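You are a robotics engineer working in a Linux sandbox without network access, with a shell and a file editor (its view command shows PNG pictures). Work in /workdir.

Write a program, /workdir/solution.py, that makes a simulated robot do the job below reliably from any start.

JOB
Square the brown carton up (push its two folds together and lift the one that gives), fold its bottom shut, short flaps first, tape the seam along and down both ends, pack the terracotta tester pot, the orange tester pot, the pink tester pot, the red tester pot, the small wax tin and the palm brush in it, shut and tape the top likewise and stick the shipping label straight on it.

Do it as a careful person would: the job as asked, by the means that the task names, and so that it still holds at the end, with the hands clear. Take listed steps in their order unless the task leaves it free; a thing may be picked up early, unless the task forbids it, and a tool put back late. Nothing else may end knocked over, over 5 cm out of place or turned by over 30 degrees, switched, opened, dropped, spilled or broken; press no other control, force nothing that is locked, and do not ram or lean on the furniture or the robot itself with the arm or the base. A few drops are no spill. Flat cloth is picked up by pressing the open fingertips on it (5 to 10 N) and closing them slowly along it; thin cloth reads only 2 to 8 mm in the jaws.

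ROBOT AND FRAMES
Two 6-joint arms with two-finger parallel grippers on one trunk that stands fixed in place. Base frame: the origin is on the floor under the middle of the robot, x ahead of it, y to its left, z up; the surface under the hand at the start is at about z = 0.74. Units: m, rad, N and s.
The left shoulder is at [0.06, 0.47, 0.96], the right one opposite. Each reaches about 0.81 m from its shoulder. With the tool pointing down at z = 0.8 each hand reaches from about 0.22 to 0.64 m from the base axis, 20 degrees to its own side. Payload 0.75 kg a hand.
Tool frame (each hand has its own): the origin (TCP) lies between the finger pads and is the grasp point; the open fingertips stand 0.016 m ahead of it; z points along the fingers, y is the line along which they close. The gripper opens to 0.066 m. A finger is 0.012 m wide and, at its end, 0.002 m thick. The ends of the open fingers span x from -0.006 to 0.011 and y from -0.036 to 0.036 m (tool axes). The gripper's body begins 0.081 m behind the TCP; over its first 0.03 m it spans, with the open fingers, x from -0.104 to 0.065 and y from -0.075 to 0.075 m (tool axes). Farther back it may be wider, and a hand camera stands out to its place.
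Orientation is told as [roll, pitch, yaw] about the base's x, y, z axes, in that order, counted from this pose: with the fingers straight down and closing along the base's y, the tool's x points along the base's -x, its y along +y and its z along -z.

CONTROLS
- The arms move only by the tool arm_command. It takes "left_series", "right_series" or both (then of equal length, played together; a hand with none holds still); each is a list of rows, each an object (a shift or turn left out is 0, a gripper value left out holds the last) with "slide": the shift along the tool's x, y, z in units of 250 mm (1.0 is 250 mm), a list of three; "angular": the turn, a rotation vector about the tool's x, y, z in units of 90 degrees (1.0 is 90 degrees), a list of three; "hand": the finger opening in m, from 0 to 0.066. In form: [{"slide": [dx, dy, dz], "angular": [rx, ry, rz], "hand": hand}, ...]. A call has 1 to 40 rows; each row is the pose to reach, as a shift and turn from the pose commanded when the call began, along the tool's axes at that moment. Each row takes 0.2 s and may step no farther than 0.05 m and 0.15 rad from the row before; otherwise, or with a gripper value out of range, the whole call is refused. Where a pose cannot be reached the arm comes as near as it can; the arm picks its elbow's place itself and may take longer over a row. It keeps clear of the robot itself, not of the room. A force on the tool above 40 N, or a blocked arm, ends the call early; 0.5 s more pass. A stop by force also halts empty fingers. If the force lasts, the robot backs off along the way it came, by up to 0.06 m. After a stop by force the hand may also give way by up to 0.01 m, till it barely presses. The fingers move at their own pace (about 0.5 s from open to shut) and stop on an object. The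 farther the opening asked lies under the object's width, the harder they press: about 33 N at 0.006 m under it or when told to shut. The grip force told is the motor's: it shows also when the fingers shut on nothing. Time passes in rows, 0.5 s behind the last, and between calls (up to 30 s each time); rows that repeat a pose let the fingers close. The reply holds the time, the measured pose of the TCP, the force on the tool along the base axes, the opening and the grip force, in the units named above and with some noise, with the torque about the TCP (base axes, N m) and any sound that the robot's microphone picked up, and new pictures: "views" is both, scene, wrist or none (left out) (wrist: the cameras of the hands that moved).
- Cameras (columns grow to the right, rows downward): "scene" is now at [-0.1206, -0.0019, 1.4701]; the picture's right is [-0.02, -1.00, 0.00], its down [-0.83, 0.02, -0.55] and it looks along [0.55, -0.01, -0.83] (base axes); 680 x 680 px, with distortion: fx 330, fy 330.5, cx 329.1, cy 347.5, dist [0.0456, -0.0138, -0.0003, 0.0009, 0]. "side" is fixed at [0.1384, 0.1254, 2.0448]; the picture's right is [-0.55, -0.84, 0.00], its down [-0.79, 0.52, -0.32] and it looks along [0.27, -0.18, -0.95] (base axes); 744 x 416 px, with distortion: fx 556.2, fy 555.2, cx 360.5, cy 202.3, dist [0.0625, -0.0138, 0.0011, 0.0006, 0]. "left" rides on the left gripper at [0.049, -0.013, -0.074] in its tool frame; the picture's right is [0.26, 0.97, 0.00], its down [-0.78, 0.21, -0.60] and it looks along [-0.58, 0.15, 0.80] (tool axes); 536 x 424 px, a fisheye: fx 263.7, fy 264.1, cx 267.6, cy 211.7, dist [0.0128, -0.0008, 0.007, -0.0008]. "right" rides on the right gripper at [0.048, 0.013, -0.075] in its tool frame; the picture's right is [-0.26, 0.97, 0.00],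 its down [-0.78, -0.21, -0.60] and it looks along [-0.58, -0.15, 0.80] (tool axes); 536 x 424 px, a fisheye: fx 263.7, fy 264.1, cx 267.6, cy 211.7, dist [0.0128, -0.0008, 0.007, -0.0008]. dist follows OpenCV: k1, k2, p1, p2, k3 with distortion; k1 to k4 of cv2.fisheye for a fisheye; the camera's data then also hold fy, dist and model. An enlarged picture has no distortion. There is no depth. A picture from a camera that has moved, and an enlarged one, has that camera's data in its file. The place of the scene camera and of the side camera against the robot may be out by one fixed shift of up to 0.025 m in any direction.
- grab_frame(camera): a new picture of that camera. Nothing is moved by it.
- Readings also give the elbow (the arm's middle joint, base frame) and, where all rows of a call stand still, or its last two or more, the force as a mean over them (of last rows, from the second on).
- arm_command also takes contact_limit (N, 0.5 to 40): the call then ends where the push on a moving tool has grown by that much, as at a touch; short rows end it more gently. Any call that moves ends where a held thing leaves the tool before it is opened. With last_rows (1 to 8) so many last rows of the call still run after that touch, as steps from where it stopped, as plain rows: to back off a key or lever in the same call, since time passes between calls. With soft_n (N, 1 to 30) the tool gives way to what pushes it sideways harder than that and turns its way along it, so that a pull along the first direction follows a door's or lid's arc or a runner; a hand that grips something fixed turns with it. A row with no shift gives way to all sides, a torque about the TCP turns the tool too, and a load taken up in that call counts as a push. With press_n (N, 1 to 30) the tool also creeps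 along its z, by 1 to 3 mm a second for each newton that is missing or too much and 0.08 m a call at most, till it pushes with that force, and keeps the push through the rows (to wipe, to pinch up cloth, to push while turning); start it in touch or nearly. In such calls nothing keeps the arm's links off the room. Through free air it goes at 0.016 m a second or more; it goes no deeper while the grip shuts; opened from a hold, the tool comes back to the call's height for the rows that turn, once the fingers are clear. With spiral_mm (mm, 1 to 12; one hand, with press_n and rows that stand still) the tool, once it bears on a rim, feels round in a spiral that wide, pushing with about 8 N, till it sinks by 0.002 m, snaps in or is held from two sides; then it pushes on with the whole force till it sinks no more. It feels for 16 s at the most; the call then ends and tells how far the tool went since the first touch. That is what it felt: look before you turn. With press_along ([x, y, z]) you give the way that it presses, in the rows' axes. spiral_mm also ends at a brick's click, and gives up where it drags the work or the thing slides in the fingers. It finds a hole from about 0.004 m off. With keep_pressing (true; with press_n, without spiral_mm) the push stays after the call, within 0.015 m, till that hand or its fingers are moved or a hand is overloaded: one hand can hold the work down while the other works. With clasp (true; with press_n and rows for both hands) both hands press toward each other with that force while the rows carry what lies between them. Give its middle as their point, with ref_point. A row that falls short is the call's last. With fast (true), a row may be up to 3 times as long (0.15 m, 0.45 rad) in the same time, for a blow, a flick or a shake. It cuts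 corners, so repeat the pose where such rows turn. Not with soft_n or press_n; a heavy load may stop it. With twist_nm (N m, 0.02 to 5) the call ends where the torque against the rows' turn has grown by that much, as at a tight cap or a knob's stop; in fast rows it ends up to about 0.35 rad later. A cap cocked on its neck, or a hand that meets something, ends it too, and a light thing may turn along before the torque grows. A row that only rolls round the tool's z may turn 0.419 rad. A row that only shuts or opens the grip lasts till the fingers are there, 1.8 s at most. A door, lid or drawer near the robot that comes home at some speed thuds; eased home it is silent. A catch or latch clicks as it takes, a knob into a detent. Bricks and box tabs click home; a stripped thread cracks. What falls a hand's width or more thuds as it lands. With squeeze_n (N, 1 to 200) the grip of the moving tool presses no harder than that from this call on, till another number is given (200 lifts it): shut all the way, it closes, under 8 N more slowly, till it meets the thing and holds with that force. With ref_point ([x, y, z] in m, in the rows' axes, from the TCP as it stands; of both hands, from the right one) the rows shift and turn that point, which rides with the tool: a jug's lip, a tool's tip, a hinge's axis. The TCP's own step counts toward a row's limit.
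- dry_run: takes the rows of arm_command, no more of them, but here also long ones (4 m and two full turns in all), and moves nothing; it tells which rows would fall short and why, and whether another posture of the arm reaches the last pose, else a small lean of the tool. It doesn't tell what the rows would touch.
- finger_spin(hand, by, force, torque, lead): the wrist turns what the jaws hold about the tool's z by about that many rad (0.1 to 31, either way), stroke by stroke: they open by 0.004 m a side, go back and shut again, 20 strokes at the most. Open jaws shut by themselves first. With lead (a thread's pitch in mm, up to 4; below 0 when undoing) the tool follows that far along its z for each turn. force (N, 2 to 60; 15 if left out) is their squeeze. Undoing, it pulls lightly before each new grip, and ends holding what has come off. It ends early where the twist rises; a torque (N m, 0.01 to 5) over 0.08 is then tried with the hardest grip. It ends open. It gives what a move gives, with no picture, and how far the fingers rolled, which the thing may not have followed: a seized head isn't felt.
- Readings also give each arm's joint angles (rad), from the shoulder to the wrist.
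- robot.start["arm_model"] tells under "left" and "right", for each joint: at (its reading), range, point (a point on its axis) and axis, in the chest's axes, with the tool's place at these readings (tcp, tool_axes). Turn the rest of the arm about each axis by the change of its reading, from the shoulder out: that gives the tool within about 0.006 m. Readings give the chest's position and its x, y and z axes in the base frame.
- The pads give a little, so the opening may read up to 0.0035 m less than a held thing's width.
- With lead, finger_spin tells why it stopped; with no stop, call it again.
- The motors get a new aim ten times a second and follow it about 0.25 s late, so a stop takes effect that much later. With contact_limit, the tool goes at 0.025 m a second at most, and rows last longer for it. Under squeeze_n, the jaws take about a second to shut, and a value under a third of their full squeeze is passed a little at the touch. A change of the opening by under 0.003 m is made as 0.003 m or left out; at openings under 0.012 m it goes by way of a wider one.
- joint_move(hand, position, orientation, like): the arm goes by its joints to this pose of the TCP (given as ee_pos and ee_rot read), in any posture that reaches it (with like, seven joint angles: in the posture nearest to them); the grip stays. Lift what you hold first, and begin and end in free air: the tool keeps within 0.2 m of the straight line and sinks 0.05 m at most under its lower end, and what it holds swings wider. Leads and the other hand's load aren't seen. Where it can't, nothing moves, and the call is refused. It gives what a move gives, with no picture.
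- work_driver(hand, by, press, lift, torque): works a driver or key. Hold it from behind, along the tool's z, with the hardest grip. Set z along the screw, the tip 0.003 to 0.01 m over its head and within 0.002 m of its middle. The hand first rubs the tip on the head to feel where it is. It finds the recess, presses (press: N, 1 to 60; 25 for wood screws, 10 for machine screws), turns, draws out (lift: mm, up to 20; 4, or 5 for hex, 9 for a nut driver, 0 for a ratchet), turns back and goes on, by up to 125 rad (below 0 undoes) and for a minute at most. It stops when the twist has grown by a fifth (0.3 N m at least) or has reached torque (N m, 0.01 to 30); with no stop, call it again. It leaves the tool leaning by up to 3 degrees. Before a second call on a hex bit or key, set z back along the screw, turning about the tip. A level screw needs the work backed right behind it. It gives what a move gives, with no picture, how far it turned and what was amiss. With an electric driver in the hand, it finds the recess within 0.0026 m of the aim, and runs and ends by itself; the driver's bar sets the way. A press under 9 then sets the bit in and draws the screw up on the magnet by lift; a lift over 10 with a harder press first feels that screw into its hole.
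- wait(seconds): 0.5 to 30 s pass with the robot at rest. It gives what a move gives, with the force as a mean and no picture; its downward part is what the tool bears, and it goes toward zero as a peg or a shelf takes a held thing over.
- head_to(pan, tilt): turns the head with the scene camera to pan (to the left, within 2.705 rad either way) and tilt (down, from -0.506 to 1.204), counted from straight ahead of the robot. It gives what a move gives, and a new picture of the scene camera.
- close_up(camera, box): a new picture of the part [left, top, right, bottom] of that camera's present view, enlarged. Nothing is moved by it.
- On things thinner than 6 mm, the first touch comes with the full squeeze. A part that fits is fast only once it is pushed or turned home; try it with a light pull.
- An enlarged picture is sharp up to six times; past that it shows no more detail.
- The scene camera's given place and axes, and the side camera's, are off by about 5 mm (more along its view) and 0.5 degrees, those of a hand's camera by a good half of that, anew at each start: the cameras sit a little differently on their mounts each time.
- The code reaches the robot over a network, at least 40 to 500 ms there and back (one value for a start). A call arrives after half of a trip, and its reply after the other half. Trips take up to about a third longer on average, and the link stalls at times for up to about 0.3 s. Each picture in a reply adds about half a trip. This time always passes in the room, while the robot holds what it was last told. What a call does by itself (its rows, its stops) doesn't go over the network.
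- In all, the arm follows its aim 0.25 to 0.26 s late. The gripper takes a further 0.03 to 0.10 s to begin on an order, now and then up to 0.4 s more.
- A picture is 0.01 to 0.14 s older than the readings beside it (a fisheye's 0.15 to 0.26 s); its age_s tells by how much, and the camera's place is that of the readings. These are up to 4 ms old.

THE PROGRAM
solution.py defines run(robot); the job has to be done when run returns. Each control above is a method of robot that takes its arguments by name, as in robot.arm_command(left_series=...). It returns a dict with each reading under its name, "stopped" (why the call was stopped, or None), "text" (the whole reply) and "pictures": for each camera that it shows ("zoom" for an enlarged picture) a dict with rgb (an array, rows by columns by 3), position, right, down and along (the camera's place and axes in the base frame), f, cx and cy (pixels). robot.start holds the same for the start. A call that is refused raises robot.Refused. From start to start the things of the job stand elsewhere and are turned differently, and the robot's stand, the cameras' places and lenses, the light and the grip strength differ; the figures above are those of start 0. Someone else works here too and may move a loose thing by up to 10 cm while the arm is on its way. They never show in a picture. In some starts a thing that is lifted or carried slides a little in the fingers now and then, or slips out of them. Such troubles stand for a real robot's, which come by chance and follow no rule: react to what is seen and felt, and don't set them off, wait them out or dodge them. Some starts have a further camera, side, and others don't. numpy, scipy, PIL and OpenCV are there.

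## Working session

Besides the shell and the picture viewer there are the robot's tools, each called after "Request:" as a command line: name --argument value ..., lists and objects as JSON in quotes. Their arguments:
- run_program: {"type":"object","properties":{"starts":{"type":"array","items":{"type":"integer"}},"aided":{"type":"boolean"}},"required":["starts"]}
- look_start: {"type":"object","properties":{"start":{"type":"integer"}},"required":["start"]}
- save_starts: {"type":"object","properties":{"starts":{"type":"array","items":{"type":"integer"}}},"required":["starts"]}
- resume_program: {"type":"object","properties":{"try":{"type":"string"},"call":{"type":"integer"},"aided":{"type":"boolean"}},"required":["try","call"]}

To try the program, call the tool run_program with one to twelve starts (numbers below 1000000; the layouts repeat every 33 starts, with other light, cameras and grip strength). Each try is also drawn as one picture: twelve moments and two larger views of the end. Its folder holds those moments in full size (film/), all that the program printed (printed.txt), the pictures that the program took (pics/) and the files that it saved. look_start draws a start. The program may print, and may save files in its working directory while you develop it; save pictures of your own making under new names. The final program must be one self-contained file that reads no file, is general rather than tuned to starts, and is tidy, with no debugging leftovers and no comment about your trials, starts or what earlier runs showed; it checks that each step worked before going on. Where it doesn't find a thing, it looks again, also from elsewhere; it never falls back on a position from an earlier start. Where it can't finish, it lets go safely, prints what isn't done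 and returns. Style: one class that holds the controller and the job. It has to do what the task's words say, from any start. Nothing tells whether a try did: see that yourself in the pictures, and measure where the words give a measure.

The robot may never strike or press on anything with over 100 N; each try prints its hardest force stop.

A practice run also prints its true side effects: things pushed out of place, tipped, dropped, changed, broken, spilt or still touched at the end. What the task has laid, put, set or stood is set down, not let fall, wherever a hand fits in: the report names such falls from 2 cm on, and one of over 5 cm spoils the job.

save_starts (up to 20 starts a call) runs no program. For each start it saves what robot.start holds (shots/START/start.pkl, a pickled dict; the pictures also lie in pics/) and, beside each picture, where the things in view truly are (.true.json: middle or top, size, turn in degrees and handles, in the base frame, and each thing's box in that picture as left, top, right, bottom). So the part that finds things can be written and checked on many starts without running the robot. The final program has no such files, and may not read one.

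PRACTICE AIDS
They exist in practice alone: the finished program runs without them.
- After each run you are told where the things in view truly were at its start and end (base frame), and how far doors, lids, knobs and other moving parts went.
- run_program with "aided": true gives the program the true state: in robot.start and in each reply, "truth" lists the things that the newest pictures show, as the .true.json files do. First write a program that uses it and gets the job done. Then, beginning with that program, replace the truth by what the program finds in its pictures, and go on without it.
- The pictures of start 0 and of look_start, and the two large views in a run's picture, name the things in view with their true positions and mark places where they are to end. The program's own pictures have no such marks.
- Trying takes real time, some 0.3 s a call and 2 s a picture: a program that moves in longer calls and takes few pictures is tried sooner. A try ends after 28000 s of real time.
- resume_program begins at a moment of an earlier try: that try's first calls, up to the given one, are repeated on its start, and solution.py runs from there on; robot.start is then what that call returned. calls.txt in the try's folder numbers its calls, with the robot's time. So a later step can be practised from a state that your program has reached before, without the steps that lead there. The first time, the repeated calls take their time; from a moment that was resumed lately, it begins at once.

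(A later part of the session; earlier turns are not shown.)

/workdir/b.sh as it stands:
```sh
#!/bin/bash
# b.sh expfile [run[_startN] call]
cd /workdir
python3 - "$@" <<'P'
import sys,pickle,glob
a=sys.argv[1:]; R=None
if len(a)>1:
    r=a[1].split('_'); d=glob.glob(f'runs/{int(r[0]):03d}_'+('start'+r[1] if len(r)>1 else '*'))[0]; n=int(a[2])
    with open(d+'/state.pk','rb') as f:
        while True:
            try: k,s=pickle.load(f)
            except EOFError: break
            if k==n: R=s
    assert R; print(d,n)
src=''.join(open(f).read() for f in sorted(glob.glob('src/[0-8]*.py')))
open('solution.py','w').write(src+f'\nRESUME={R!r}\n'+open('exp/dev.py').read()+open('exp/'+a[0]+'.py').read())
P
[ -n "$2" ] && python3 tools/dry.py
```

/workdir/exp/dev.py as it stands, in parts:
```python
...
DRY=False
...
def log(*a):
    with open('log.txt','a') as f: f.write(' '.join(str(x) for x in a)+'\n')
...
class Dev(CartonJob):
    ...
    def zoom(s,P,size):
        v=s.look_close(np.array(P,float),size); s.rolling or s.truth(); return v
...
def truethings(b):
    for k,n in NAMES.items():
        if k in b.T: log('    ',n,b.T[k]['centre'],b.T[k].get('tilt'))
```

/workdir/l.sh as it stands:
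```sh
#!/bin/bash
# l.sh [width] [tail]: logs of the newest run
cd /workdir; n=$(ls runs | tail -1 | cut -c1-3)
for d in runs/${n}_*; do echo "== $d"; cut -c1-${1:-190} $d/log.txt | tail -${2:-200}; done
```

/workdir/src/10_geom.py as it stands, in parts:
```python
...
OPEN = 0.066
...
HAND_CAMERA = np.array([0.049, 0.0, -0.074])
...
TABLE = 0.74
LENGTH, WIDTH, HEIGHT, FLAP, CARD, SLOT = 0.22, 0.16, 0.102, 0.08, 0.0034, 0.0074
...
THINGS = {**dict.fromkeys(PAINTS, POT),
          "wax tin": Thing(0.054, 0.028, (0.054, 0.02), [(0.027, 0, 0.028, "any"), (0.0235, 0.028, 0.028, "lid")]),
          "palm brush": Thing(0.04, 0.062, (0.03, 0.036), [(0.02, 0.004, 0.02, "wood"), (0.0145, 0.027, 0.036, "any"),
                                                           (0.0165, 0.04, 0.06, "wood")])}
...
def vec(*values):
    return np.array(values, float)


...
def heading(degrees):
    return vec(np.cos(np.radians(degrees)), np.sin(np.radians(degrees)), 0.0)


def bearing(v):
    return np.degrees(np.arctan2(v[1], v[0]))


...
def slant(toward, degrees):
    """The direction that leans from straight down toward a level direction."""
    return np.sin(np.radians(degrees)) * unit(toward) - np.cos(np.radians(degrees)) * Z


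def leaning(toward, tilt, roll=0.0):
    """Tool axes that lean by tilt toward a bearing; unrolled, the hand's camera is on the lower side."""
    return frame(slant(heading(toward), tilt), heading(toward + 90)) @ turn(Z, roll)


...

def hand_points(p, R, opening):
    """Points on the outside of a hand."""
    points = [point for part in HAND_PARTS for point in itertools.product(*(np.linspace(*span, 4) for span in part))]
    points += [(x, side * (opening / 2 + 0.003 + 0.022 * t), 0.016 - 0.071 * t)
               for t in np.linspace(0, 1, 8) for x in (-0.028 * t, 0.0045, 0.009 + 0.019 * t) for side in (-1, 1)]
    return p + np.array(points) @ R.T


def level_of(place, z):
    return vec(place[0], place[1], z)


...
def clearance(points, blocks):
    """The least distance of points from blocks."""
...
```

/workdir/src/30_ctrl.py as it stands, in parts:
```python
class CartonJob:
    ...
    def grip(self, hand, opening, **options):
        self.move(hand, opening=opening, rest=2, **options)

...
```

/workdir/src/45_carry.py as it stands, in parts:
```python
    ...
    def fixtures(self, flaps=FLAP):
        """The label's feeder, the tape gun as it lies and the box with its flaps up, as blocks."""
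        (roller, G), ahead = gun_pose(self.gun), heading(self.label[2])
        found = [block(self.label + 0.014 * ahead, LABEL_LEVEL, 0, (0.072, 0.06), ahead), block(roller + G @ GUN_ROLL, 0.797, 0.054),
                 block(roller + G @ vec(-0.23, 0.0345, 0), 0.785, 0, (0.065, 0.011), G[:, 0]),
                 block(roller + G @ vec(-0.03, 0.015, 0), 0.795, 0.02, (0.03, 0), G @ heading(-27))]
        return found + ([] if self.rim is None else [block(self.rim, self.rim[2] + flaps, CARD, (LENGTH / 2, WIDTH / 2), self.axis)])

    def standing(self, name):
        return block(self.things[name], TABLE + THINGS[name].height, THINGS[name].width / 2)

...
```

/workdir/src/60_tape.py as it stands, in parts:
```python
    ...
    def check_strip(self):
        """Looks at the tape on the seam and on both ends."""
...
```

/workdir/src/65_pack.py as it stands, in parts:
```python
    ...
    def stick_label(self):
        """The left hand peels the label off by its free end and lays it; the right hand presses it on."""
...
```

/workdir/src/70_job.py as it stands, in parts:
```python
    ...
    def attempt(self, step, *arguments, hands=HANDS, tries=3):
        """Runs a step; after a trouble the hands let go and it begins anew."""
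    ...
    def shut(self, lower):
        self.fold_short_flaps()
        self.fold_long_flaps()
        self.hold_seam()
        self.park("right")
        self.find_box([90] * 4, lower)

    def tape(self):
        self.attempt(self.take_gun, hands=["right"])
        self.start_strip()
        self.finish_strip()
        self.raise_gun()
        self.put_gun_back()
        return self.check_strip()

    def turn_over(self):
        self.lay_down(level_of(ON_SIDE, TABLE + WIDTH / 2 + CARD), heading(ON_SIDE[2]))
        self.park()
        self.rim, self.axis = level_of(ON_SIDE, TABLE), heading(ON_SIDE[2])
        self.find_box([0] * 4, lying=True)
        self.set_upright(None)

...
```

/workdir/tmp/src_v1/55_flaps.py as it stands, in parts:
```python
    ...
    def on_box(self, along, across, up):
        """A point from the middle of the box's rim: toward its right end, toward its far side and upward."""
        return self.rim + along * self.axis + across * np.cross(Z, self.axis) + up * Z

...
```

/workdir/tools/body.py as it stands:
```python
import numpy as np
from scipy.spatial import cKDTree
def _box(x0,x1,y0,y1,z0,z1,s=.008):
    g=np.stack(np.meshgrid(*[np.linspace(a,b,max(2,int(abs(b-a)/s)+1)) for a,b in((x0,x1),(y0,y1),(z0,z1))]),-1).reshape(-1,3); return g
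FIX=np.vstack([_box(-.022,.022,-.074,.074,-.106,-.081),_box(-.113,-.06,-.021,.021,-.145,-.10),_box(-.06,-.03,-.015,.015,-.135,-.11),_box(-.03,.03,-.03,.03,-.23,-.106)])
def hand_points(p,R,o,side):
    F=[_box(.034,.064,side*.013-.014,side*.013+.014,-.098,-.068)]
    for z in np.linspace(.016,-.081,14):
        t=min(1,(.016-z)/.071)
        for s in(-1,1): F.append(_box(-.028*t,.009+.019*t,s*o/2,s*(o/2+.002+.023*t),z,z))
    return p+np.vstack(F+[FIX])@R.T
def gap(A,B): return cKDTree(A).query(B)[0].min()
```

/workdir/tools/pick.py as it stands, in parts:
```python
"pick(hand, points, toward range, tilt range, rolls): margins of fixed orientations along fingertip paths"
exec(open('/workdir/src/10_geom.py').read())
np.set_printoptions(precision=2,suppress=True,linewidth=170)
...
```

```bash
cd /workdir; cat src/60_tape.py src/65_pack.py src/70_job.py
```

```text
    # ------------------------------------------------------------------ taping

    def hold_seam(self):
        """The left hand takes the shut flaps over from the right one, and they walk along till it is near the middle."""
        def left(along, up, push=None, tilt=52):
            return reaching("left", self.on_box(along, 0, up), tilt, 0.05, push)

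        def right(along, up, push=None):
            return tipped(self.on_box(along, 0, up), leaning(bearing(self.axis), 0), OPEN, push)

        self.follow({"left": [left(-0.15, 0.04, tilt=80), left(-0.13, 0.04, tilt=58), left(-0.085, 0.012)]}, speed=0.08)
        self.follow({"left": [left(-0.085, 0.003, -8 * Z)]}, speed=0.03)
        self.follow({"right": [right(-0.01, 0.015, 0), right(0.06, 0.015), right(0.06, 0.003, -8 * Z)]}, speed=0.08)
        self.follow({"left": [left(-0.085, 0.015, 0), left(-0.04, 0.015), left(-0.04, 0.003, -12 * Z)]}, speed=0.08)
        self.follow({"right": [right(0.06, 0.02, 0), right(0.16, 0.1)]})

    def take_gun(self):
        """Takes the gun by its handle, once the hand's camera has seen it there."""
        def holding(up, back=0.0):
            roller, G = gun_pose(self.gun)
            return tipped(roller + G @ (GUN_GRIP + up * Z - back * slant(X, 30)), G @ leaning(0, 30))

        self.find_gun()
        self.approach({"right": [holding(0.14), holding(0.05, 0.03)]}, 0.05)
        self.make_up("right")
        self.gun = self.confirm("right", "tape gun", lambda x: gun_parts(*gun_pose(x)), self.gun, GUN_LEVEL, 0.4)
        self.follow({"right": [holding(0.02, 0.03), holding(0)]}, speed=0.06)
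        self.make_up("right")
        self.grip("right", 0.0)
        if not 0.015 < self.opening("right") < 0.027:
            raise RuntimeError("the fingers missed the tape gun")
        self.hold_gun(GUN_GRIP + vec(0.003, -0.0035, -0.004), leaning(0, 37.5))
        self.swing({"right": [holding(0.16)]}, speed=0.08)

    def hold_gun(self, tips, R):
        """Notes where the fingertips are and how the hand is turned, in the gun's axes."""
        self.in_hand = (tips - R @ TIP, R)
        self.contact["right"] = -R.T @ self.in_hand[0]

    def gun_at(self, along, up, lean, push=None, across=0.0):
        """A waypoint that has the roller on the seam's line and the handle leaning toward the box's right end."""
        nose = slant(-self.axis, lean)
        G = np.stack([nose, np.cross(np.cross(self.axis, Z), nose), np.cross(self.axis, Z)], axis=1)
        return self.on_box(along, across, up) + G @ self.in_hand[0], G @ self.in_hand[1], None, push

    def flip_wrist(self, to):
        """Takes the right wrist through its straight posture to a waypoint while the roller stays in its place."""
        start, roller = self.q["right"], self.contact["right"]
        end = next(q for q in self.postures("right", *to[:2]) if q[4] * start[4] < 0)
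        places = [p + R @ roller for p, R in (self.aim["right"], to[:2])]
        steps, q = [], start
        for t in np.linspace(0, 1, 25)[1:]:
            wrist = (start + t * (end - start))[3:]

            def miss(arm):
                p, R = self.pose_at("right", np.r_[arm, wrist])
                return p + R @ roller - places[0] - t * (places[1] - places[0])

            q = np.r_[least_squares(miss, q[:3]).x, wrist]
            steps.append(q)
        self.lead_joints("right", steps, spin=0.3)

    def roll(self, *path, speed=0.04):
        """Leads the roller through places (along, up) with a lean and a push (toward the left end, downward)."""
        return self.follow({"right": [self.gun_at(along, up, lean, -leftward * self.axis - down * Z)
                                      for along, up, lean, leftward, down in path]}, speed=speed)

    def start_strip(self):
        """Sticks the tape on the right end, and rolls it up and over the edge till it holds the flaps."""
        self.swing({"right": [self.gun_at(0.2, 0.03, 50), self.gun_at(0.13, -TAPE_DOWN, 50), self.gun_at(0.12, 0.03, 35)]})
        self.roll((ON_END + 0.025, 0, 50, 0, 0), (ON_END + 0.015, -TAPE_DOWN, 50, 0, 0), speed=0.08)
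        self.make_up("right")
        self.heard.clear()
        self.roll((ON_END, -TAPE_DOWN, 50, 3, 0))
        self.feel("right", -self.axis)
        self.roll((ON_END, -0.008, 45, 3, 0))
        self.ease("right")
        self.roll((ON_END, 0.008, 42, 0, 0), (ON_END - 0.004, ON_TOP + 0.014, 35, 0, 0))
        self.flip_wrist(self.gun_at(ON_END - 0.008, ON_TOP + 0.014, -20))
        self.roll((LENGTH / 2 - 0.003, ON_TOP + 0.012, -20, 0, 0))
        self.make_up("right")
        self.roll((LENGTH / 2 - 0.005, ON_TOP, -20, 0, 4))
        self.feel("right", -Z)
        self.roll((0.065, ON_TOP, -20, 0.5, 4))
        if "rip" not in self.heard or "snap" in self.heard:
            raise RuntimeError("the tape didn't take on the box")

    def finish_strip(self):
        """Rolls the tape on along the seam and down the left end, where the gun's blade cuts it."""
        def holding(up, push=None):
            return tipped(self.on_box(-0.06, 0.066, up), leaning(bearing(self.axis) - 41, 60), 0.01, push)

        self.follow({"left": [reaching("left", self.on_box(-0.045, 0, 0.02), 52, push=0),
                              reaching("left", self.on_box(-0.12, 0.04, 0.06), 45)]})
        self.approach({"left": [holding(0.03), holding(0.003, -15 * Z)]}, speed=0.05)
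        self.roll((0.02, ON_TOP, -22, 0.5, 4), (-0.04, ON_TOP, -30, 0.5, 4), (-0.105, ON_TOP, -48, 0.5, 3.5))
        self.roll((-ON_END - 0.008, ON_TOP, -55, 0, 0), (-ON_END - 0.008, -0.008, -62, 0, 0))
        self.make_up("right")
        self.roll((-ON_END, -0.008, -62, -4, 0))
        self.feel("right", self.axis)
        self.roll((-ON_END, -TAPE_DOWN, -62, -5, 1))
        self.roll((-ON_END, -TAPE_DOWN, -36, -3, 0))
        self.roll((-ON_END - 0.03, 0.01 - TAPE_DOWN, -36, 0, 0), (-ON_END - 0.03, 0.06, -30, 0, 0), (0.03, 0.08, -20, 0, 0), speed=0.1)
        self.follow({"left": [holding(0.03, 0)]})
        self.park("left")

    def raise_gun(self):
        """Takes the gun from wherever it is at the box to above its right end."""
        p, R = self.aim["right"]
        roller = p + R @ self.contact["right"]
        self.ease("right")
        self.move("right", p + max(self.rim[2] + 0.06 - roller[2], 0) * Z, push=0, speed=0.08)
        if R @ self.in_hand[1].T[:, 0] @ self.axis > 0:
            self.roll((0.06, 0.08, -20, 0, 0), speed=0.1)
            self.flip_wrist(self.gun_at(0.08, 0.08, 25))
        self.roll((0.2, 0.06, 40, 0, 0), speed=0.15)

    def put_gun_back(self):
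        roller, G = gun_pose(self.gun)
        p, R = roller + G @ self.in_hand[0], G @ self.in_hand[1]
        self.swing({"right": [(p + 0.16 * Z, R)]})
        self.swing({"right": [(p + 0.03 * Z, R), (p, R)]}, speed=0.1)
        self.contact["right"] = TIP
        self.make_up("right")
        self.move("right", p - 0.002 * Z, speed=0.03)
        self.grip("right", 0.05)
        self.in_hand = None
        self.ease("right")
        self.move("right", p + 0.015 * Z - 0.03 * R[:, 2])
        self.swing({"right": [(p + 0.16 * Z, R)]})

    def taped(self, view, along, up):
        """The share of places on the seam's line where the colour is warmer than that of the card beside them."""
        points = [[self.on_box(a, across, u) for across in (-0.045, -0.008, 0.008, 0.045)] for a, u in np.broadcast(along, up)]
        tone = sample(smooth(view), project(view, points)) / view["table"]
        warm = (tone[..., 0] - tone[..., 2]) / tone.sum(axis=-1)
        return np.mean(warm[:, 1:3].min(axis=1) > warm[:, ::3].min(axis=1) + 0.06)

    def check_strip(self):
        """Looks at the tape on the seam and on both ends."""
        end, down = LENGTH / 2 + CARD, np.linspace(-0.008, -0.03, 8)
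        self.swing({"right": [(self.on_box(0.2, 0, 0.03), leaning(bearing(self.axis) + 180, 20, 180))]})
        right = self.taped(self.look("right"), end, down)
        self.park()
        view = self.look_close(self.rim, 0.36)
        shares = [right, self.taped(view, np.linspace(-0.1, 0.1, 30), 0.003), self.taped(view, -end, down)]
        return shares

    # ------------------------------------------------------------------ packing

    def pack(self, name):
        """Sets a thing down in its place in the box; one that the right hand can't take is brought nearer first."""
        rise = HEIGHT + FLAP + 0.02
        if self.grasp("right", name, self.things[name], PACKING_TILT, rise) is None:
            self.park("right")
            spots = sorted(self.free_spots(name, []), key=lambda spot: np.linalg.norm(spot - self.on_box(-0.22, 0.05, 0)))
            self.shift_thing(name, (spot for spot in spots if self.grasp("right", name, spot, PACKING_TILT, rise) is not None))
        self.pick("right", name, self.grasp("right", name, self.things[name], PACKING_TILT, rise), rise)
        along, across, toward = PLACES[list(THINGS).index(name)]
        floor = TABLE + max(FLOOR, 0.038 - THINGS[name].grip[1])
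        self.put("right", name, level_of(self.on_box(along, across, 0), floor), leaning(bearing(self.axis) + toward, PACKING_TILT), rise)
        self.packed.append(name)
        del self.things[name]

    # ------------------------------------------------------------------ labelling

    def label_paths(self, aside, roll):
        """The left hand's waypoints for peeling the label off and for laying it, when it is pinched at an angle."""
        def peeling(along, up):
            point = level_of(self.label, LABEL_LEVEL + up) + (along - LABEL[0] / 2) * heading(self.label[2])
            return tipped(point, leaning(self.label[2] + aside, 78, roll))

        def laying(along, up, tilt, back=0.0):
            toward = bearing(self.axis) + aside
            return tipped(self.on_box(along, LABEL_ACROSS, up) - back * heading(toward), leaning(toward, tilt, roll))

        pinch = peeling(0.016, 0)
        near = [(pinch[0] - back * heading(self.label[2] + aside) + up * Z, pinch[1]) for back, up in ((0.06, 0.1), (0.04, 0.002))]
        return (near + [pinch] + [peeling(*step) for step in ((0.016, 0.015), (0.022, 0.04), (0.022, 0.07), (-0.02, 0.11))],
                [laying(-0.035, 0.09, 78), laying(-0.033, 0.045, 78), laying(-0.04, 0.025, 76), laying(-0.042, 0.008, 72),
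                 laying(-0.042, 0.012, 72), laying(-0.042, 0.014, 72, 0.032), laying(-0.042, 0.05, 72, 0.09)])

    def stick_label(self):
        """The left hand peels the label off by its free end and lays it; the right hand presses it on."""
        def rating(choice):
            peel, lay = self.label_paths(*choice)
            room = min(clearance(hand_points(*waypoint[:2], 0.024), self.fixtures(0)[1:]) for waypoint in peel)
            return min(self.posture_for("left", peel)[0], self.posture_for("left", lay)[0], 10 * room, 0.15) - abs(choice[0]) / 2000

        def right(along, across, up, push=None):
            return tipped(self.on_box(along, LABEL_ACROSS + across, up), leaning(bearing(self.axis) + 180, 8, 180), 0.02, push)

        self.find_label()
        peel, lay = self.label_paths(*max(itertools.product(range(-60, 31, 10), (90, -90)), key=rating))
        self.swing({"left": peel}, 0.024)
        self.follow({"left": peel[1:2]})
        self.make_up("left")
        self.follow({"left": peel[2:3]}, speed=0.04)
        self.make_up("left")
        self.grip("left", 0.0)
        self.follow({"left": peel[3:]}, speed=0.04)
        self.swing({"left": lay})
        self.make_up("left")
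        self.follow({"left": lay[1:4]}, speed=0.04)
        self.approach({"right": [right(0.02, 0, 0.06), right(0.02, 0, 0.012)]}, 0.02)
        self.follow({"right": [right(0.02, 0, 0.003, -6 * Z)]}, speed=0.03)
        self.move("left", *lay[4][:2], 0.01, rest=2)
        self.follow({"left": lay[5:]}, speed=0.04)
        self.park("left")
        for along in (0.042, 0, -0.042):
            self.follow({"right": [(self.aim["right"][0] + 0.012 * Z, None, None, 0)]
                         + [right(along, across, *step) for across in (-0.018, 0.018) for step in ((0.015, 0), (0.003, -6 * Z), (0.003,), (0.015, 0))]},
                        speed=0.04)
        self.park("right")

    # ------------------------------------------------------------------ the job

    def let_go(self, hand):
        """Sets down what a hand holds and takes it clear."""
        if hand == "right" and self.in_hand and self.opening(hand) > 0.01:
            self.raise_gun()
            self.put_gun_back()
        if self.carried and self.carried[0] == hand and self.opening(hand) > 0.02:
            self.put(*self.carried, max(self.aim[hand][0][2] - TABLE - THINGS[self.carried[1]].grip[1], 0.03))
        self.carried, self.contact[hand] = None, TIP
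        self.in_hand = None if hand == "right" else self.in_hand
        self.ease(hand)
        p, R = self.aim[hand]
        clear = p - 0.06 * max(0.7 + R[2, 2], 0) * R[:, 2]
        for goal in (clear + 0.01 * Z, level_of(clear, max(p[2], 0.96))):
            with contextlib.suppress(RuntimeError):
                self.move(hand, goal, opening=min(self.opening(hand) + 0.008, OPEN), push=0, speed=0.08, squeeze_n=200)
        self.park(hand)

    def attempt(self, step, *arguments, hands=HANDS, tries=3):
        """Runs a step; after a trouble the hands let go and it begins anew."""
        for left in range(tries)[::-1]:
            try:
                return step(*arguments)
            except RuntimeError as trouble:
                if not left:
                    raise
                print(f"{trouble}; trying again")
                for hand in hands:
                    self.let_go(hand)

    def look_round(self):
        self.survey()
        self.find_gun()
        self.find_label()

    def square_up(self, pokes):
        self.rim, self.box = None, []
        self.make_room()
        self.open_carton(next(pokes))
        if abs(self.find_box([0] * 4, 0, lying=True)[0]) > 15:
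            raise RuntimeError("the carton didn't stay square")

    def set_upright(self, lower):
        """Stands the lying carton in the work place, on its lower flaps or on its shut bottom."""
        self.stand_up(self.rim, self.axis, level_of(WORK, TABLE + HEIGHT / 2 + (FLAP if lower == 0 else 0.002)), heading(WORK[2]))
        self.park()
        self.rim, self.axis = level_of(WORK, TABLE), heading(WORK[2])
        self.find_box([0] * 4, lower)

    def shut(self, lower):
        self.fold_short_flaps()
        self.fold_long_flaps()
        self.hold_seam()
        self.park("right")
        self.find_box([90] * 4, lower)

    def tape(self):
        self.attempt(self.take_gun, hands=["right"])
        self.start_strip()
        self.finish_strip()
        self.raise_gun()
        self.put_gun_back()
        return self.check_strip()

    def turn_over(self):
        self.lay_down(level_of(ON_SIDE, TABLE + WIDTH / 2 + CARD), heading(ON_SIDE[2]))
        self.park()
        self.rim, self.axis = level_of(ON_SIDE, TABLE), heading(ON_SIDE[2])
        self.find_box([0] * 4, lying=True)
        self.set_upright(None)

    def pack_next(self):
        self.find_things()
        for name in THINGS:
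            if name not in self.packed:
                self.pack(name)
        self.park()
```

```bash
cd /workdir; cat exp/dev.py exp/e59.py exp/e60.py; cat tools/dry.py | head -80; ls tools exp | tr '\n' ' '
```

```text
import json, pickle, time
DRY=False
np.set_printoptions(precision=3,suppress=True,linewidth=170)
def log(*a):
    with open('log.txt','a') as f: f.write(' '.join(str(x) for x in a)+'\n')
def err(a,t): return '' if t is None else 'err %d %d %.1f'%(*mm((a-t)[:2]),wrap(a[2]-t[2],180))
def mm(v): return np.round(np.asarray(v,float)*1000).astype(int)
NAMES={'terracotta tester pot':'terracotta pot','orange tester pot':'orange pot','pink tester pot':'pink pot','red tester pot':'red pot','small wax tin':'wax tin','palm brush':'palm brush'}
class Dev(CartonJob):
    SKIP=('robot','now','T','watch','follow','approach','roll')
    watch=None; quiet=True; rolling=False
    def follow(s,*a,**k):
        r=super().follow(*a,**k)
        if s.watch: s.zoom(*s.watch)
        if s.rolling and 'right' in a[0]: roller(s)
        return r
    def __init__(s,robot):
        s.n=0; s.T={}; s.t0=time.time()
        super().__init__(robot)
        if RESUME:
            d=pickle.loads(RESUME); s.__dict__.update(d); s.box=d.get('box',[]); s.errors={c:Errors(*t) for c,t in d['errors'].items()} if 'errors' in d else {c:Errors(d['mounts'][c],d['offsets'].get(c),np.zeros(3)) for c in CAMERAS}; s.quiet=True; s.rolling=False; s.t0=time.time()
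    def dump(s):
        d={k:v for k,v in s.__dict__.items() if k not in s.SKIP}
        d['errors']={c:tuple(e) for c,e in s.errors.items()}
        def strip(v):
            if isinstance(v,dict): return {k:(strip(x) if k!='rgb' else np.zeros(x.shape[:2]+(0,),np.uint8)) for k,x in v.items() if k!='smooth'}
            return v
        with open('state.pk','ab') as f: pickle.dump((s.n,pickle.dumps(strip(d))),f)
    def call(s,name,**a):
        s.dump(); h=len(s.heard)
        r=super().call(name,**a); s.n+=1
        if DRY: s.heard.append('rip')
        if r.get('truth') is not None and r.get('pictures'):
            s.T={t['name'].replace('brown carton ',''):t for t in r['truth']}
            with open('truth.pk','ab') as f: pickle.dump((s.n,s.T),f)
        if name=='arm_command':
            extra=[l[:160] for l in r['text'].split('\n') if not l.startswith(('time_s','left_','right_','chest','head pan','left joints','right joints','stops so','heard'))]
            if extra: log(f'   #{s.n}',extra)
        if s.heard[h:] and (not s.quiet or set(s.heard[h:])-{'rip'}): log(f'   #{s.n} heard',s.heard[h:])
        return r
    def state(s,h):
        p,R=s.pose(h); L=s.now
        log(f"#{s.n} t={L['time_s']:.0f} {h[0]} tip={p+R@TIP} d={mm(s.held_back(h))} dR={np.round(np.degrees(rotvec(R@s.aim[h][1].T))).astype(int)} F={np.round(L[h+'_force']).astype(int)} o={L[h+'_opening']*1000:.1f} g={L[h+'_grasp_force']:.0f}")
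    def play(s,rows,**o):
        super().play(rows,**o)
        if not s.quiet:
            for h in rows: s.state(h)
    def set_joints(s,h):
        j=s.joints(h); t=s.now['time_s']; q=s.q[h]; super().set_joints(h); far=np.abs(j+s.errors[h].joints-q).max()
        if far>.2 or s.now['stopped']: log(f"#{s.n} joints {h[0]} by {far:.2f} in {s.now['time_s']-t:.1f}s",mm(s.held_back(h)),s.now['stopped'] or '')
    def zoom(s,P,size):
        v=s.look_close(np.array(P,float),size); s.rolling or s.truth(); return v
    def truth(s):
        T=s.T
        if T: log(f'  @{s.n}',' | '.join(f"{n} {t.get('centre',t.get('top'))} y{t.get('yaw')} t{t.get('tilt')}" for n,t in T.items() if n in('brown carton','red tape gun')),'|',
            ' '.join(f"{n[0].upper()}{n.split()[1][0]}={t['now']:.0f}" for n,t in sorted(T.items()) if 'now' in t and n.split()[0] in('left','right','front','back')))
    def find_flat(s):
        v=super().find_flat(); t=trueflat(s); log(f'  #{s.n} flat',s.flat,err(s.flat,t)); return v
    def find_gun(s):
        super().find_gun(); t=truegun(s); log(f'  #{s.n} gun',s.gun,err(s.gun,t))
    def find_label(s):
        super().find_label(); t=s.T.get('shipping label'); log(f'  #{s.n} label',s.label,err(s.label,t and vec(*t['centre'][:2],t['yaw']+90)))
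    def look_close(s,*a):
        v=super().look_close(*a); s.TT={**getattr(s,'TT',{}),**{NAMES[k]:t for k,t in s.T.items() if k in NAMES}}; return v
    def find_things(s,*a):
        super().find_things(*a); log(f'  #{s.n} things',' '.join(f"{n[:3]}{mm(p[:2]).tolist()}"+(f"e{mm(p[:2]-s.TT[n]['centre'][:2]).tolist()}" if n in s.TT else '') for n,p in s.things.items()).replace(', ',','))
    def find_box(s,*a,**k):
        try: r=super().find_box(*a,**k)
        except RuntimeError: log('  q %.2f'%s.quality); s.truth(); raise
        log(f'  #{s.n} box',s.rim,round(bearing(s.axis),1),'q %.2f skew %.1f'%(s.quality,r[0]),np.round(r[1]).astype(int),boxerr(s,k.get('lying'))); s.truth(); return r
    def confirm(s,h,name,model,guess,*a):
        try: p=super().confirm(h,name,model,guess,*a)
        except RuntimeError: log('  confirm q %.2f'%s.quality); raise
        t=truegun(s) if name=='tape gun' else next((vec(*s.T[k]['centre']) for k in NAMES if NAMES[k]==name and k in s.T),None)
        log(f'  #{s.n} confirm',mm((p-guess)[:2]),'q %.2f'%s.quality,'' if t is None else 'err %s'%mm(p[:2]-t[:2])); return p
def traced(name):
    def f(s,*a,**k):
        log(f"#{s.n} t={s.now['time_s']:.0f} real={time.time()-s.t0:.0f} > {name}",*[x if isinstance(x,(str,int)) else np.round(x,3) for x in a if isinstance(x,(str,int,float)) or getattr(x,'ndim',0)==1])
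        try: return getattr(CartonJob,name)(s,*a,**k)
        except RuntimeError as e: log(f'#{s.n} !! {name}:',e); raise
    return f
for _n in 'pick drag_flat turn_flat open_carton stand_up lay_down fold_short_flaps fold_long_flaps hold_seam take_gun start_strip finish_strip put_gun_back let_go stick_label check_strip'.split():
    if hasattr(CartonJob,_n): setattr(Dev,_n,traced(_n))
def run(robot):
    b=Dev(robot)
    try: script(b)
    except Exception:
        import traceback; log(' '.join(l.split(',',1)[-1].strip() for l in traceback.format_exc().split('\n')[1:] if 'solution.py' in l and not l.endswith('in f') or l[:1].isalpha())[-300:])
    b.dump(); log(f"end #{b.n} t={b.now['time_s']:.0f} real={time.time()-b.t0:.0f}")
def trueflat(b):
    if 'brown carton' in b.T: t=b.T['brown carton']; c=vec(*t['centre'][:2],.74)
    elif 'inside' in b.T: t=b.T['inside']; c=vec(*t['top'][:2],.74)+0.045*heading(t['yaw']+90)
    else: return
    yaw=t['yaw']
    ax=[v['axis'] for k,v in b.T.items() if k.endswith('wall')]
    if ax: yaw=yaw+wrap(bearing(ax[0])+90-yaw,180)
    return vec(*(c+.08*heading(yaw))[:2],yaw)
def truegun(b):
    t=b.T.get('red tape gun')
    if t: return vec(*(vec(*t['centre'])+turn(Z,t['yaw'])@(vec(.1385,-.0525,0)+GUN_GRIP))[:2],t['yaw'])
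def boxerr(b,lying):
    T=b.T; F={k:t for k,t in T.items() if k.endswith(' flap')}
    Lg=[t for k,t in F.items() if k.startswith(('front','back'))]
    if not Lg: return ''
    e=unit(vec(*Lg[0]['axis'][:2],0)); e=e if e@b.axis>0 else -e; m=np.cross(Z,e); est=[]
    for k,t in F.items():
        p=vec(*t['pivot']); d=p-b.rim; long=k.startswith(('front','back'))
        if lying: est.append(p-m*np.sign(d@m)*(.051 if long else .047)-(0 if long else e*SHORT_HINGE*np.sign(d@e)))
        elif abs(d[2])<.03: est.append(p-m*LONG_HINGE*np.sign(d@m) if long else p-e*SHORT_HINGE*np.sign(d@e)+.004*Z)
    return est and 'err %d %d %d %.1f n%d'%(*mm(np.array([e,m,Z])@(b.rim-np.mean(est,axis=0))),bearing(b.axis)-bearing(e),len(est))
def roller(b):
    p,R=b.pose('right'); G=R@b.in_hand[1].T; r=p-G@b.in_hand[0]
    A=np.array([b.axis,np.cross(Z,b.axis),Z]); t=b.T.get('red tape gun')
    c=b.T.get('brown carton'); log(f'    #{b.n} roller',mm(A@(r-b.rim)),'true-model',t and mm(A@(t['centre']-r+G@vec(.1385,-.0525,0))),'F',np.round(A@b.now['right_force']).astype(int),'box',c and mm(A@(c['centre']-b.rim))[:2],[round(v['now']) for k,v in b.T.items() if k.endswith('flap') and 'now' in v],*b.heard[-1:],len(b.heard))
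def truethings(b):
    for k,n in NAMES.items():
        if k in b.T: log('    ',n,b.T[k]['centre'],b.T[k].get('tilt'))
def script(b):
    b.take_hold(); b.attempt(b.look_round)
    b.attempt(b.square_up,itertools.cycle((.009,.0075,.0105)))
    b.set_upright(0); b.shut(0); b.attempt(b.take_gun,hands=['right'])
def script(b):
    b.rolling=True; b.watch=(b.on_box(0,0,.02),.45)
    b.start_strip(); b.finish_strip(); b.rolling=False; b.watch=None
    b.raise_gun(); b.put_gun_back(); log(b.check_strip())
"""kinematic dry run of solution.py (resume state inside) to catch reach errors and bugs"""
import body,os,sys,pickle,numpy as np
os.makedirs('/workdir/tmp/dry',exist_ok=True); os.chdir('/workdir/tmp/dry')
for f in os.listdir('.'): os.remove(f)
G={}; exec(compile(open('/workdir/solution.py').read(),'solution.py','exec'),G)
Rot=G['Rotation']; st=pickle.loads(G['RESUME'])
class Mock:
    class Refused(Exception): pass
    def __init__(s):
        s.P=dict(st['sent']); s.q=st.get('q') or {h:G['postures'](h,*s.P[h])[0] for h in s.P}; s.q=dict(s.q); s.o={'left':.066,'right':.066}; s.t=0; s.n=st['n']; s.start=s.reply()
    def reply(s):
        r=dict(stopped=None,text='',time_s=s.t,pictures={})
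        for h,(p,R) in s.P.items():
            q=s.q[h]
            if q is None: q=np.zeros(6); print('DRY: no ik',h,p)
            q=q+G['joint_lag'](h,q,np.zeros(6),np.zeros(3),np.zeros(3)); p,R=G['arm_chain'](h,q)[:2]
            r.update({h+'_ee_pos':list(p),h+'_ee_rot':list(Rot.from_matrix(R@G['TOOL_DOWN']).as_euler('xyz')),h+'_joint angles':list(np.insert(q*G['JOINT_SIGN'][h],2,0)),
                h+'_force':[0,0,0],h+'_moment':[0,0,0],h+'_opening':s.o[h],h+'_grasp_force':0})
        return r
    def arm_command(s,**a):
        s.n+=1; P0=dict(s.P); n=max(len(a.get(h+'_series') or []) for h in s.P); assert n<=40; worst=1; step=0
        for k in range(n):
            for h in s.P:
                rows=a.get(h+'_series')
                if not rows: continue
                r=rows[k]; p0,R0=P0[h]; last=s.P[h]
                p=p0+R0@np.array(r['slide'])*.25; R=R0@Rot.from_rotvec(np.array(r['angular'])*np.pi/2).as_matrix()
                if np.linalg.norm(p-last[0])>0.05 or np.linalg.norm(G['rotvec'](last[1].T@R))>0.15: print('DRY: step too long',h,p)
                q=G['arm_joints'](h,p,R,s.q[h])
                if q is not None: step=max(step,np.abs(q-s.q[h]).max()); s.q[h]=q
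                s.P[h]=(p,R); s.o[h]=r.get('hand',s.o[h])
            if np.linalg.norm(s.P['left'][0]-s.P['right'][0])<.35: 
                A,B=[body.hand_points(*s.P[h],s.o[h],1 if h=='right' else -1) for h in s.P]; d,i=body.cKDTree(A).query(B); j=d.argmin()
                if d[j]<worst: worst=d[j]; who=[(h,np.round((x-s.P[h][0])@s.P[h][1]*1000).astype(int).tolist()) for h,x in zip(s.P,(A[i[j]],B[j]))]
        if worst<.03: print(f'DRY #{s.n}: hands {worst*1000:.0f} mm apart',who)
        if step>.5: print(f'DRY #{s.n}: joint step {step:.2f}')
        s.t+=n*.2+.7; return s.reply()
    def joint_move(s,hand,position,orientation,like=None):
        s.n+=1; s.P[hand]=(np.array(position),Rot.from_euler('xyz',orientation).as_matrix()@G['TOOL_DOWN'])
        s.q[hand]=G['arm_joints'](hand,*s.P[hand],np.delete(like,2)*G['JOINT_SIGN'][hand] if like else s.q[hand]); return s.reply()
    def wait(s,seconds): s.n+=1; s.t+=seconds; return s.reply()
    def pic(s,name):
        s.n+=1; r=s.reply(); r['pictures']={name:dict(st['lens'],rgb=np.zeros((680,680,3),np.uint8))}; return r
    def close_up(s,**a): return s.pic('zoom')
    def grab_frame(s,camera): return s.pic(camera)
    def head_to(s,**a): return s.pic('scene')
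G['DRY']=True
m=Mock(); G['run'](m)
L=open('log.txt').read() if os.path.exists('log.txt') else ''
print('DRY t=%.0f'%m.t, 'ok' if 'Error' not in L else L[-330:])
exp: base.py dev.py e1.py e10.py e11.py e12.py e13.py e14.py e15.py e16.py e17.py e18.py e19.py e2.py e20.py e21.py e22.py e23.py e24.py e25.py e26.py e27.py e28.py e29.py e3.py e30.py e31.py e32.py e33.py e34.py e35.py e36.py e37.py e38.py e39.py e4.py e40.py e41.py e42.py e43.py e44.py e45.py e46.py e47.py e48.py e49.py e5.py e50.py e51.py e52.py e53.py e54.py e55.py e56.py e57.py e58.py e59.py e6.py e60.py e7.py e8.py e9.py  tools: body.py cal.py cal2.py cal3.py cal4.py cal5.py cal6.py cam.py det.py det2.py det3.py dj.py dry.py gfit.py gunov.py j.py kfit.py kin.py lagfit.py lay.py lib.py m.py mont.py pick.py plan.py pnp.py st.py tapekin.py tipfit.py truth.py v.py wr.py 
```

```bash
cd /workdir; python3 - <<'P'
import re
s=open('src/10_geom.py').read()
s=s.replace('''def hand_points(p, R, opening):''','''def looking(point, toward, tilt, distance):
    """A waypoint from which the hand's camera sees a point past the fingertips, along a slanting line."""
    R = leaning(toward, tilt - 15)
    return point - distance * slant(heading(toward), tilt) - R @ HAND_CAMERA, R


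def hand_points(p, R, opening):''')
open('src/10_geom.py','w').write(s)
s=open('src/60_tape.py').read()
s=s.replace('''[(self.on_box(0.2, 0, 0.03), leaning(bearing(self.axis) + 180, 20, 180))]})''','''[looking(self.on_box(end, 0, -0.02), bearing(self.axis) + 180, 42, 0.19)]}, OPEN)''')
open('src/60_tape.py','w').write(s)
P
cat > exp/e61.py <<'P'
def script(b):
    log(b.check_strip())
    b.turn_over(); b.attempt(b.pack_next); b.zoom(b.rim,.4); truethings(b)
    b.shut(None); log(b.tape()); b.stick_label(); b.zoom(b.rim,.36)
P
./b.sh e61 86_4 261
```

```text
runs/086_start4 261
DRY t=49 0.956  0.   ]
   #270 ['']
   #272 ['']
   #274 ['']
   #275 ['']
   #276 ['']
   #277 ['']
   #278 ['']
   #279 ['']
   #280 ['']
   #282 ['']
  q 0.00
line 1745, in run line 1779, in script line 1648, in turn_over line 1727, in find_box line 1047, in find_box RuntimeError: the carton isn't as it should be
end #285 t=49 real=1
solution.py:1499: RuntimeWarning: invalid value encountered in divide
  warm = (tone[..., 0] - tone[..., 2]) / tone.sum(axis=-1)
```

```bash
cd /workdir; python3 - <<'P'
s=open('exp/dev.py').read()
s=s.replace('''def run(robot):
    b=Dev(robot)
''','''class Dry(Dev):
    def find_box(s,upper,lower=None,lying=False):
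        h=WIDTH/2+CARD if lying else HEIGHT/2+(FLAP if lower==0 else .001); s.rim=level_of(s.rim,TABLE+h+(not lying)*HEIGHT/2); return 0,np.array(upper)
    def find_things(s,*a): pass
    find_gun=find_label=find_flat=find_things
    def confirm(s,h,name,model,guess,*a): s.w=THINGS[name].grip[0] if name in THINGS else .02; return guess
    def opening(s,h): o=s.now[h+'_opening']; return o if o>0 else getattr(s,'w',.02)
    def taped(s,*a): return 1.
    def free_spots(s,name,zones): return [vec(x,y,TABLE) for x in np.arange(.3,.6,.02) for y in np.arange(-.1,.1,.02) if clearance(vec(x,y,TABLE)[None],s.fixtures()+[s.standing(o) for o in s.things])>.05]
def run(robot):
    b=(Dry if DRY else Dev)(robot)
''').replace("if extra: log(","if any(extra): log(")
open('exp/dev.py','w').write(s)
P
./b.sh e61 86_4 261
```

```text
runs/086_start4 261
DRY #528: hands 19 mm apart [('left', [0, 20, 16]), ('right', [-9, 42, -6])]
DRY #529: hands 18 mm apart [('left', [0, 22, 16]), ('right', [-12, 52, -36])]
DRY #540: hands 30 mm apart [('left', [-15, 25, -21]), ('right', [64, 27, -68])]
DRY #625: hands 23 mm apart [('left', [15, 14, -6]), ('right', [64, 27, -68])]
DRY t=739 ok
```

Request:
resume_program --try "086_start4" --call 261 --aided true

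```text
start 4: the program ran to its end; ended at 1508 s after 410 calls; force stops 0; side effects: none; picture: runs/087_start4/film.png
truly, at the start (base frame, m): terracotta tester pot middle [0.456, 0.105, 0.766], turned -129.0 degrees; brown carton inside top [0.481, -0.133, 0.823], turned -130.0 degrees; orange tester pot middle [0.364, 0.097, 0.766], turned 123.0 degrees; pink tester pot middle [0.471, 0.18, 0.766], turned 92.0 degrees; red tester pot middle [0.384, 0.18, 0.766], turned 179.0 degrees; small wax tin middle [0.573, 0.18, 0.754], turned 83.0 degrees; palm brush middle [0.558, 0.081, 0.771], turned -86.0 degrees; shipping label middle [0.672, 0.127, 0.815], turned -72.0 degrees; brown carton back bottom flap middle [0.343, -0.226, 0.751], turned to 0.0 degrees (shut 90.0, open 0.0); brown carton right bottom flap middle [0.327, -0.252, 0.745], turned to -0.0 degrees (shut 90.0, open 0.0); brown carton front bottom flap middle [0.445, -0.103, 0.742], turned to 0.0 degrees (shut 90.0, open 0.0); brown carton left bottom flap middle [0.467, -0.082, 0.748], turned to 0.0 degrees (shut 90.0, open 0.0); brown carton back wall middle [0.414, -0.285, 0.751], turned to 178.0 degrees (shut 90.0, open 0.0); brown carton left wall middle [0.535, -0.138, 0.748], turned to 2.0 degrees (shut 90.0, open 0.0); brown carton back top flap middle [0.484, -0.343, 0.751], turned to 0.0 degrees (shut 90.0, open 0.0); brown carton front top flap middle [0.586, -0.22, 0.742], turned to 0.0 degrees (shut 90.0, open 0.0)
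truly, at the end (base frame, m): brown carton middle [0.466, -0.142, 0.792], turned -58.0 degrees; terracotta tester pot middle [0.439, -0.171, 0.769], turned -176.0 degrees; orange tester pot middle [0.362, -0.22, 0.769], turned -95.0 degrees; pink tester pot middle [0.468, -0.221, 0.773], turned 16.0 degrees; red tester pot middle [0.399, -0.263, 0.773], turned 13.0 degrees; small wax tin middle [0.394, -0.117, 0.761], turned 86.0 degrees; palm brush middle [0.332, -0.16, 0.778], turned 21.0 degrees; shipping label middle [0.368, -0.204, 0.845], turned -150.0 degrees; spindle middle [0.415, -0.765, 0.808], turned -90.0 degrees; brown carton right top flap middle [0.435, -0.248, 0.839], turned to 89.9 degrees (shut 90.0, open 0.0); brown carton back top flap middle [0.364, -0.212, 0.843], turned to 90.2 degrees (shut 90.0, open 0.0); brown carton back wall middle [0.33, -0.233, 0.792], turned to 91.8 degrees (shut 90.0, open 0.0); brown carton right wall middle [0.457, -0.282, 0.792], turned to 88.2 degrees (shut 90.0, open 0.0); red tape gun middle [0.557, -0.523, 0.769], turned 7.0 degrees; spindle middle [0.415, -0.825, 0.808], turned -90.0 degrees; brown carton right bottom flap middle [0.435, -0.248, 0.745], turned to 89.7 degrees (shut 90.0, open 0.0)
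truly, parts that move: brown carton back bottom flap turns from 90 (shut) to 0 (open) degrees: 0 at the start, 0 to 90.3 on the way, 90 at the end; brown carton right bottom flap turns from 90 (shut) to 0 (open) degrees: -0 at the start, -0 to 90 on the way, 89.7 at the end; brown carton front bottom flap turns from 90 (shut) to 0 (open) degrees: 0 at the start, 0 to 90.3 on the way, 90 at the end; brown carton left bottom flap turns from 90 (shut) to 0 (open) degrees: 0 at the start, 0 to 90 on the way, 89.7 at the end; brown carton back wall turns from 90 (shut) to 0 (open) degrees: 178 at the start, 91.7 to 178 on the way, 91.8 at the end; brown carton left wall turns from 90 (shut) to 0 (open) degrees: 2 at the start, 2 to 88.3 on the way, 88.2 at the end; brown carton back top flap turns from 90 (shut) to 0 (open) degrees: 0 at the start, -0.4 to 90.3 on the way, 90.2 at the end; brown carton front top flap turns from 90 (shut) to 0 (open) degrees: 0 at the start, -0.1 to 90.3 on the way, 90.2 at the end
```

```bash
cd /workdir; ./l.sh 170 80; ls runs/087_start4/pics | tail -12
```

```text
== runs/087_start4
#261 t=597 real=0 > check_strip
[np.float64(1.0), np.float64(1.0), np.float64(1.0)]
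#269 t=612 real=11 > lay_down [ 0.46  -0.14   0.823] [ 0.292 -0.956  0.   ]
  #284 box [ 0.46  -0.144  0.823] -72.1 q 0.96 skew -3.4 [ 5  5 -1  0] err 2 -4 0 -0.1 n3
  @284 brown carton [0.462, -0.138, 0.905] y-72.0 t180 | red tape gun [0.552, -0.519, 0.769] y7.0 t0 | Bt=1 Ft=0 Rt=0 Rw=88
#284 t=654 real=49 > stand_up [ 0.46  -0.144  0.823] [ 0.308 -0.951  0.   ] [ 0.395 -0.19   0.793] [ 0.515 -0.857  0.   ]
  #298 box [ 0.397 -0.191  0.843] -58.0 q 0.93 skew -0.0 [1 5 2 0] err 1 0 0 0.1 n2
  @298 brown carton [0.465, -0.144, 0.792] y-58.0 t90 | red tape gun [0.552, -0.519, 0.769] y7.0 t0 | Bt=1 Bw=92 Rb=90 Rt=0 Rw=88
  #306 things ter[457,100]e[1,-4] pin[472,176]e[1,-4] ora[364,93]e[0,-4] red[385,176]e[1,-4] wax[574,176]e[1,-4] pal[556,77]e[-2,-4]
#310 t=698 real=105 > pick left terracotta pot 0.09
  #315 confirm [-1  2] q 0.89 err [ 0 -2]
#331 t=748 real=139 > pick right terracotta pot 0.202
  #336 confirm [ 5 -3] q 0.89 err [ 3 -1]
#350 t=782 real=166 > pick right orange pot 0.202
  #355 confirm [3 3] q 0.85 err [3 0]
#374 t=833 real=219 > pick left pink pot 0.09
  #379 confirm [-1  3] q 0.89 err [ 0 -1]
#395 t=881 real=249 > pick right pink pot 0.202
  #400 confirm [ 3 -3] q 0.88 err [3 0]
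#418 t=922 real=296 > pick left red pot 0.09
  #423 confirm [-2  3] q 0.89 err [ 0 -1]
#439 t=970 real=327 > pick right red pot 0.202
  #444 confirm [ 4 -1] q 0.89 err [ 3 -1]
#462 t=1016 real=377 > pick left wax tin 0.09
  #467 confirm [-3  0] q 0.64 err [-2 -4]
#483 t=1066 real=407 > pick right wax tin 0.202
  #488 confirm [5 3] q 0.79 err [2 2]
#506 t=1108 real=450 > pick left palm brush 0.09
  #511 confirm [1 2] q 0.91 err [-1 -2]
#527 t=1158 real=480 > pick right palm brush 0.202
  #532 confirm [4 0] q 0.87 err [2 0]
  @552 brown carton [0.465, -0.144, 0.792] y-58.0 t90 | red tape gun [0.552, -0.519, 0.769] y7.0 t0 | Bt=1 Bw=92 Rb=90 Rt=0 Rw=88
     terracotta pot [0.438, -0.173, 0.77] 0
     orange pot [0.36, -0.221, 0.77] 0
     pink pot [0.466, -0.223, 0.773] 0
     red pot [0.397, -0.264, 0.773] 0
     wax tin [0.394, -0.118, 0.761] 0
     palm brush [0.331, -0.161, 0.778] 0
#552 t=1213 real=520 > fold_short_flaps
#559 t=1232 real=535 > fold_long_flaps
#569 t=1253 real=565 > hold_seam
  #577 box [ 0.395 -0.186  0.843] -57.7 q 0.91 skew -0.2 [90 90 90 90] err -3 -2 0 0.4 n4
  @577 brown carton [0.466, -0.142, 0.792] y-58.0 t90 | Bt=90 Bw=92 Fb=90 Ft=90 Lb=90 Lt=90 Lw=88 Rt=90
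#577 t=1275 real=600 > take_gun
  #580 gun [ 0.512 -0.541  6.925] 
  #585 confirm [ 2 -2] q 0.57 err [ 2 -1]
#590 t=1296 real=639 > start_strip
#603 t=1328 real=698 > finish_strip
   #614 heard ['snap', 'rip', 'snap', 'rip', 'snap']
#622 t=1381 real=773 > put_gun_back
#633 t=1407 real=798 > check_strip
[np.float64(1.0), np.float64(1.0), np.float64(1.0)]
#641 t=1424 real=807 > stick_label
  #644 label [ 0.671  0.121 18.413] err -1 -6 0.4
  @671 brown carton [0.466, -0.142, 0.792] y-58.0 t90 | red tape gun [0.557, -0.523, 0.769] y7.0 t0 | Bt=90 Bw=92 Rb=90 Rt=90 Rw=88
end #671 t=1508 real=905
696_right.json
696_right.png
701_zoom.json
701_zoom.png
702_zoom.json
702_zoom.png
703_zoom.json
703_zoom.png
704_zoom.json
704_zoom.png
732_zoom.json
732_zoom.png
```

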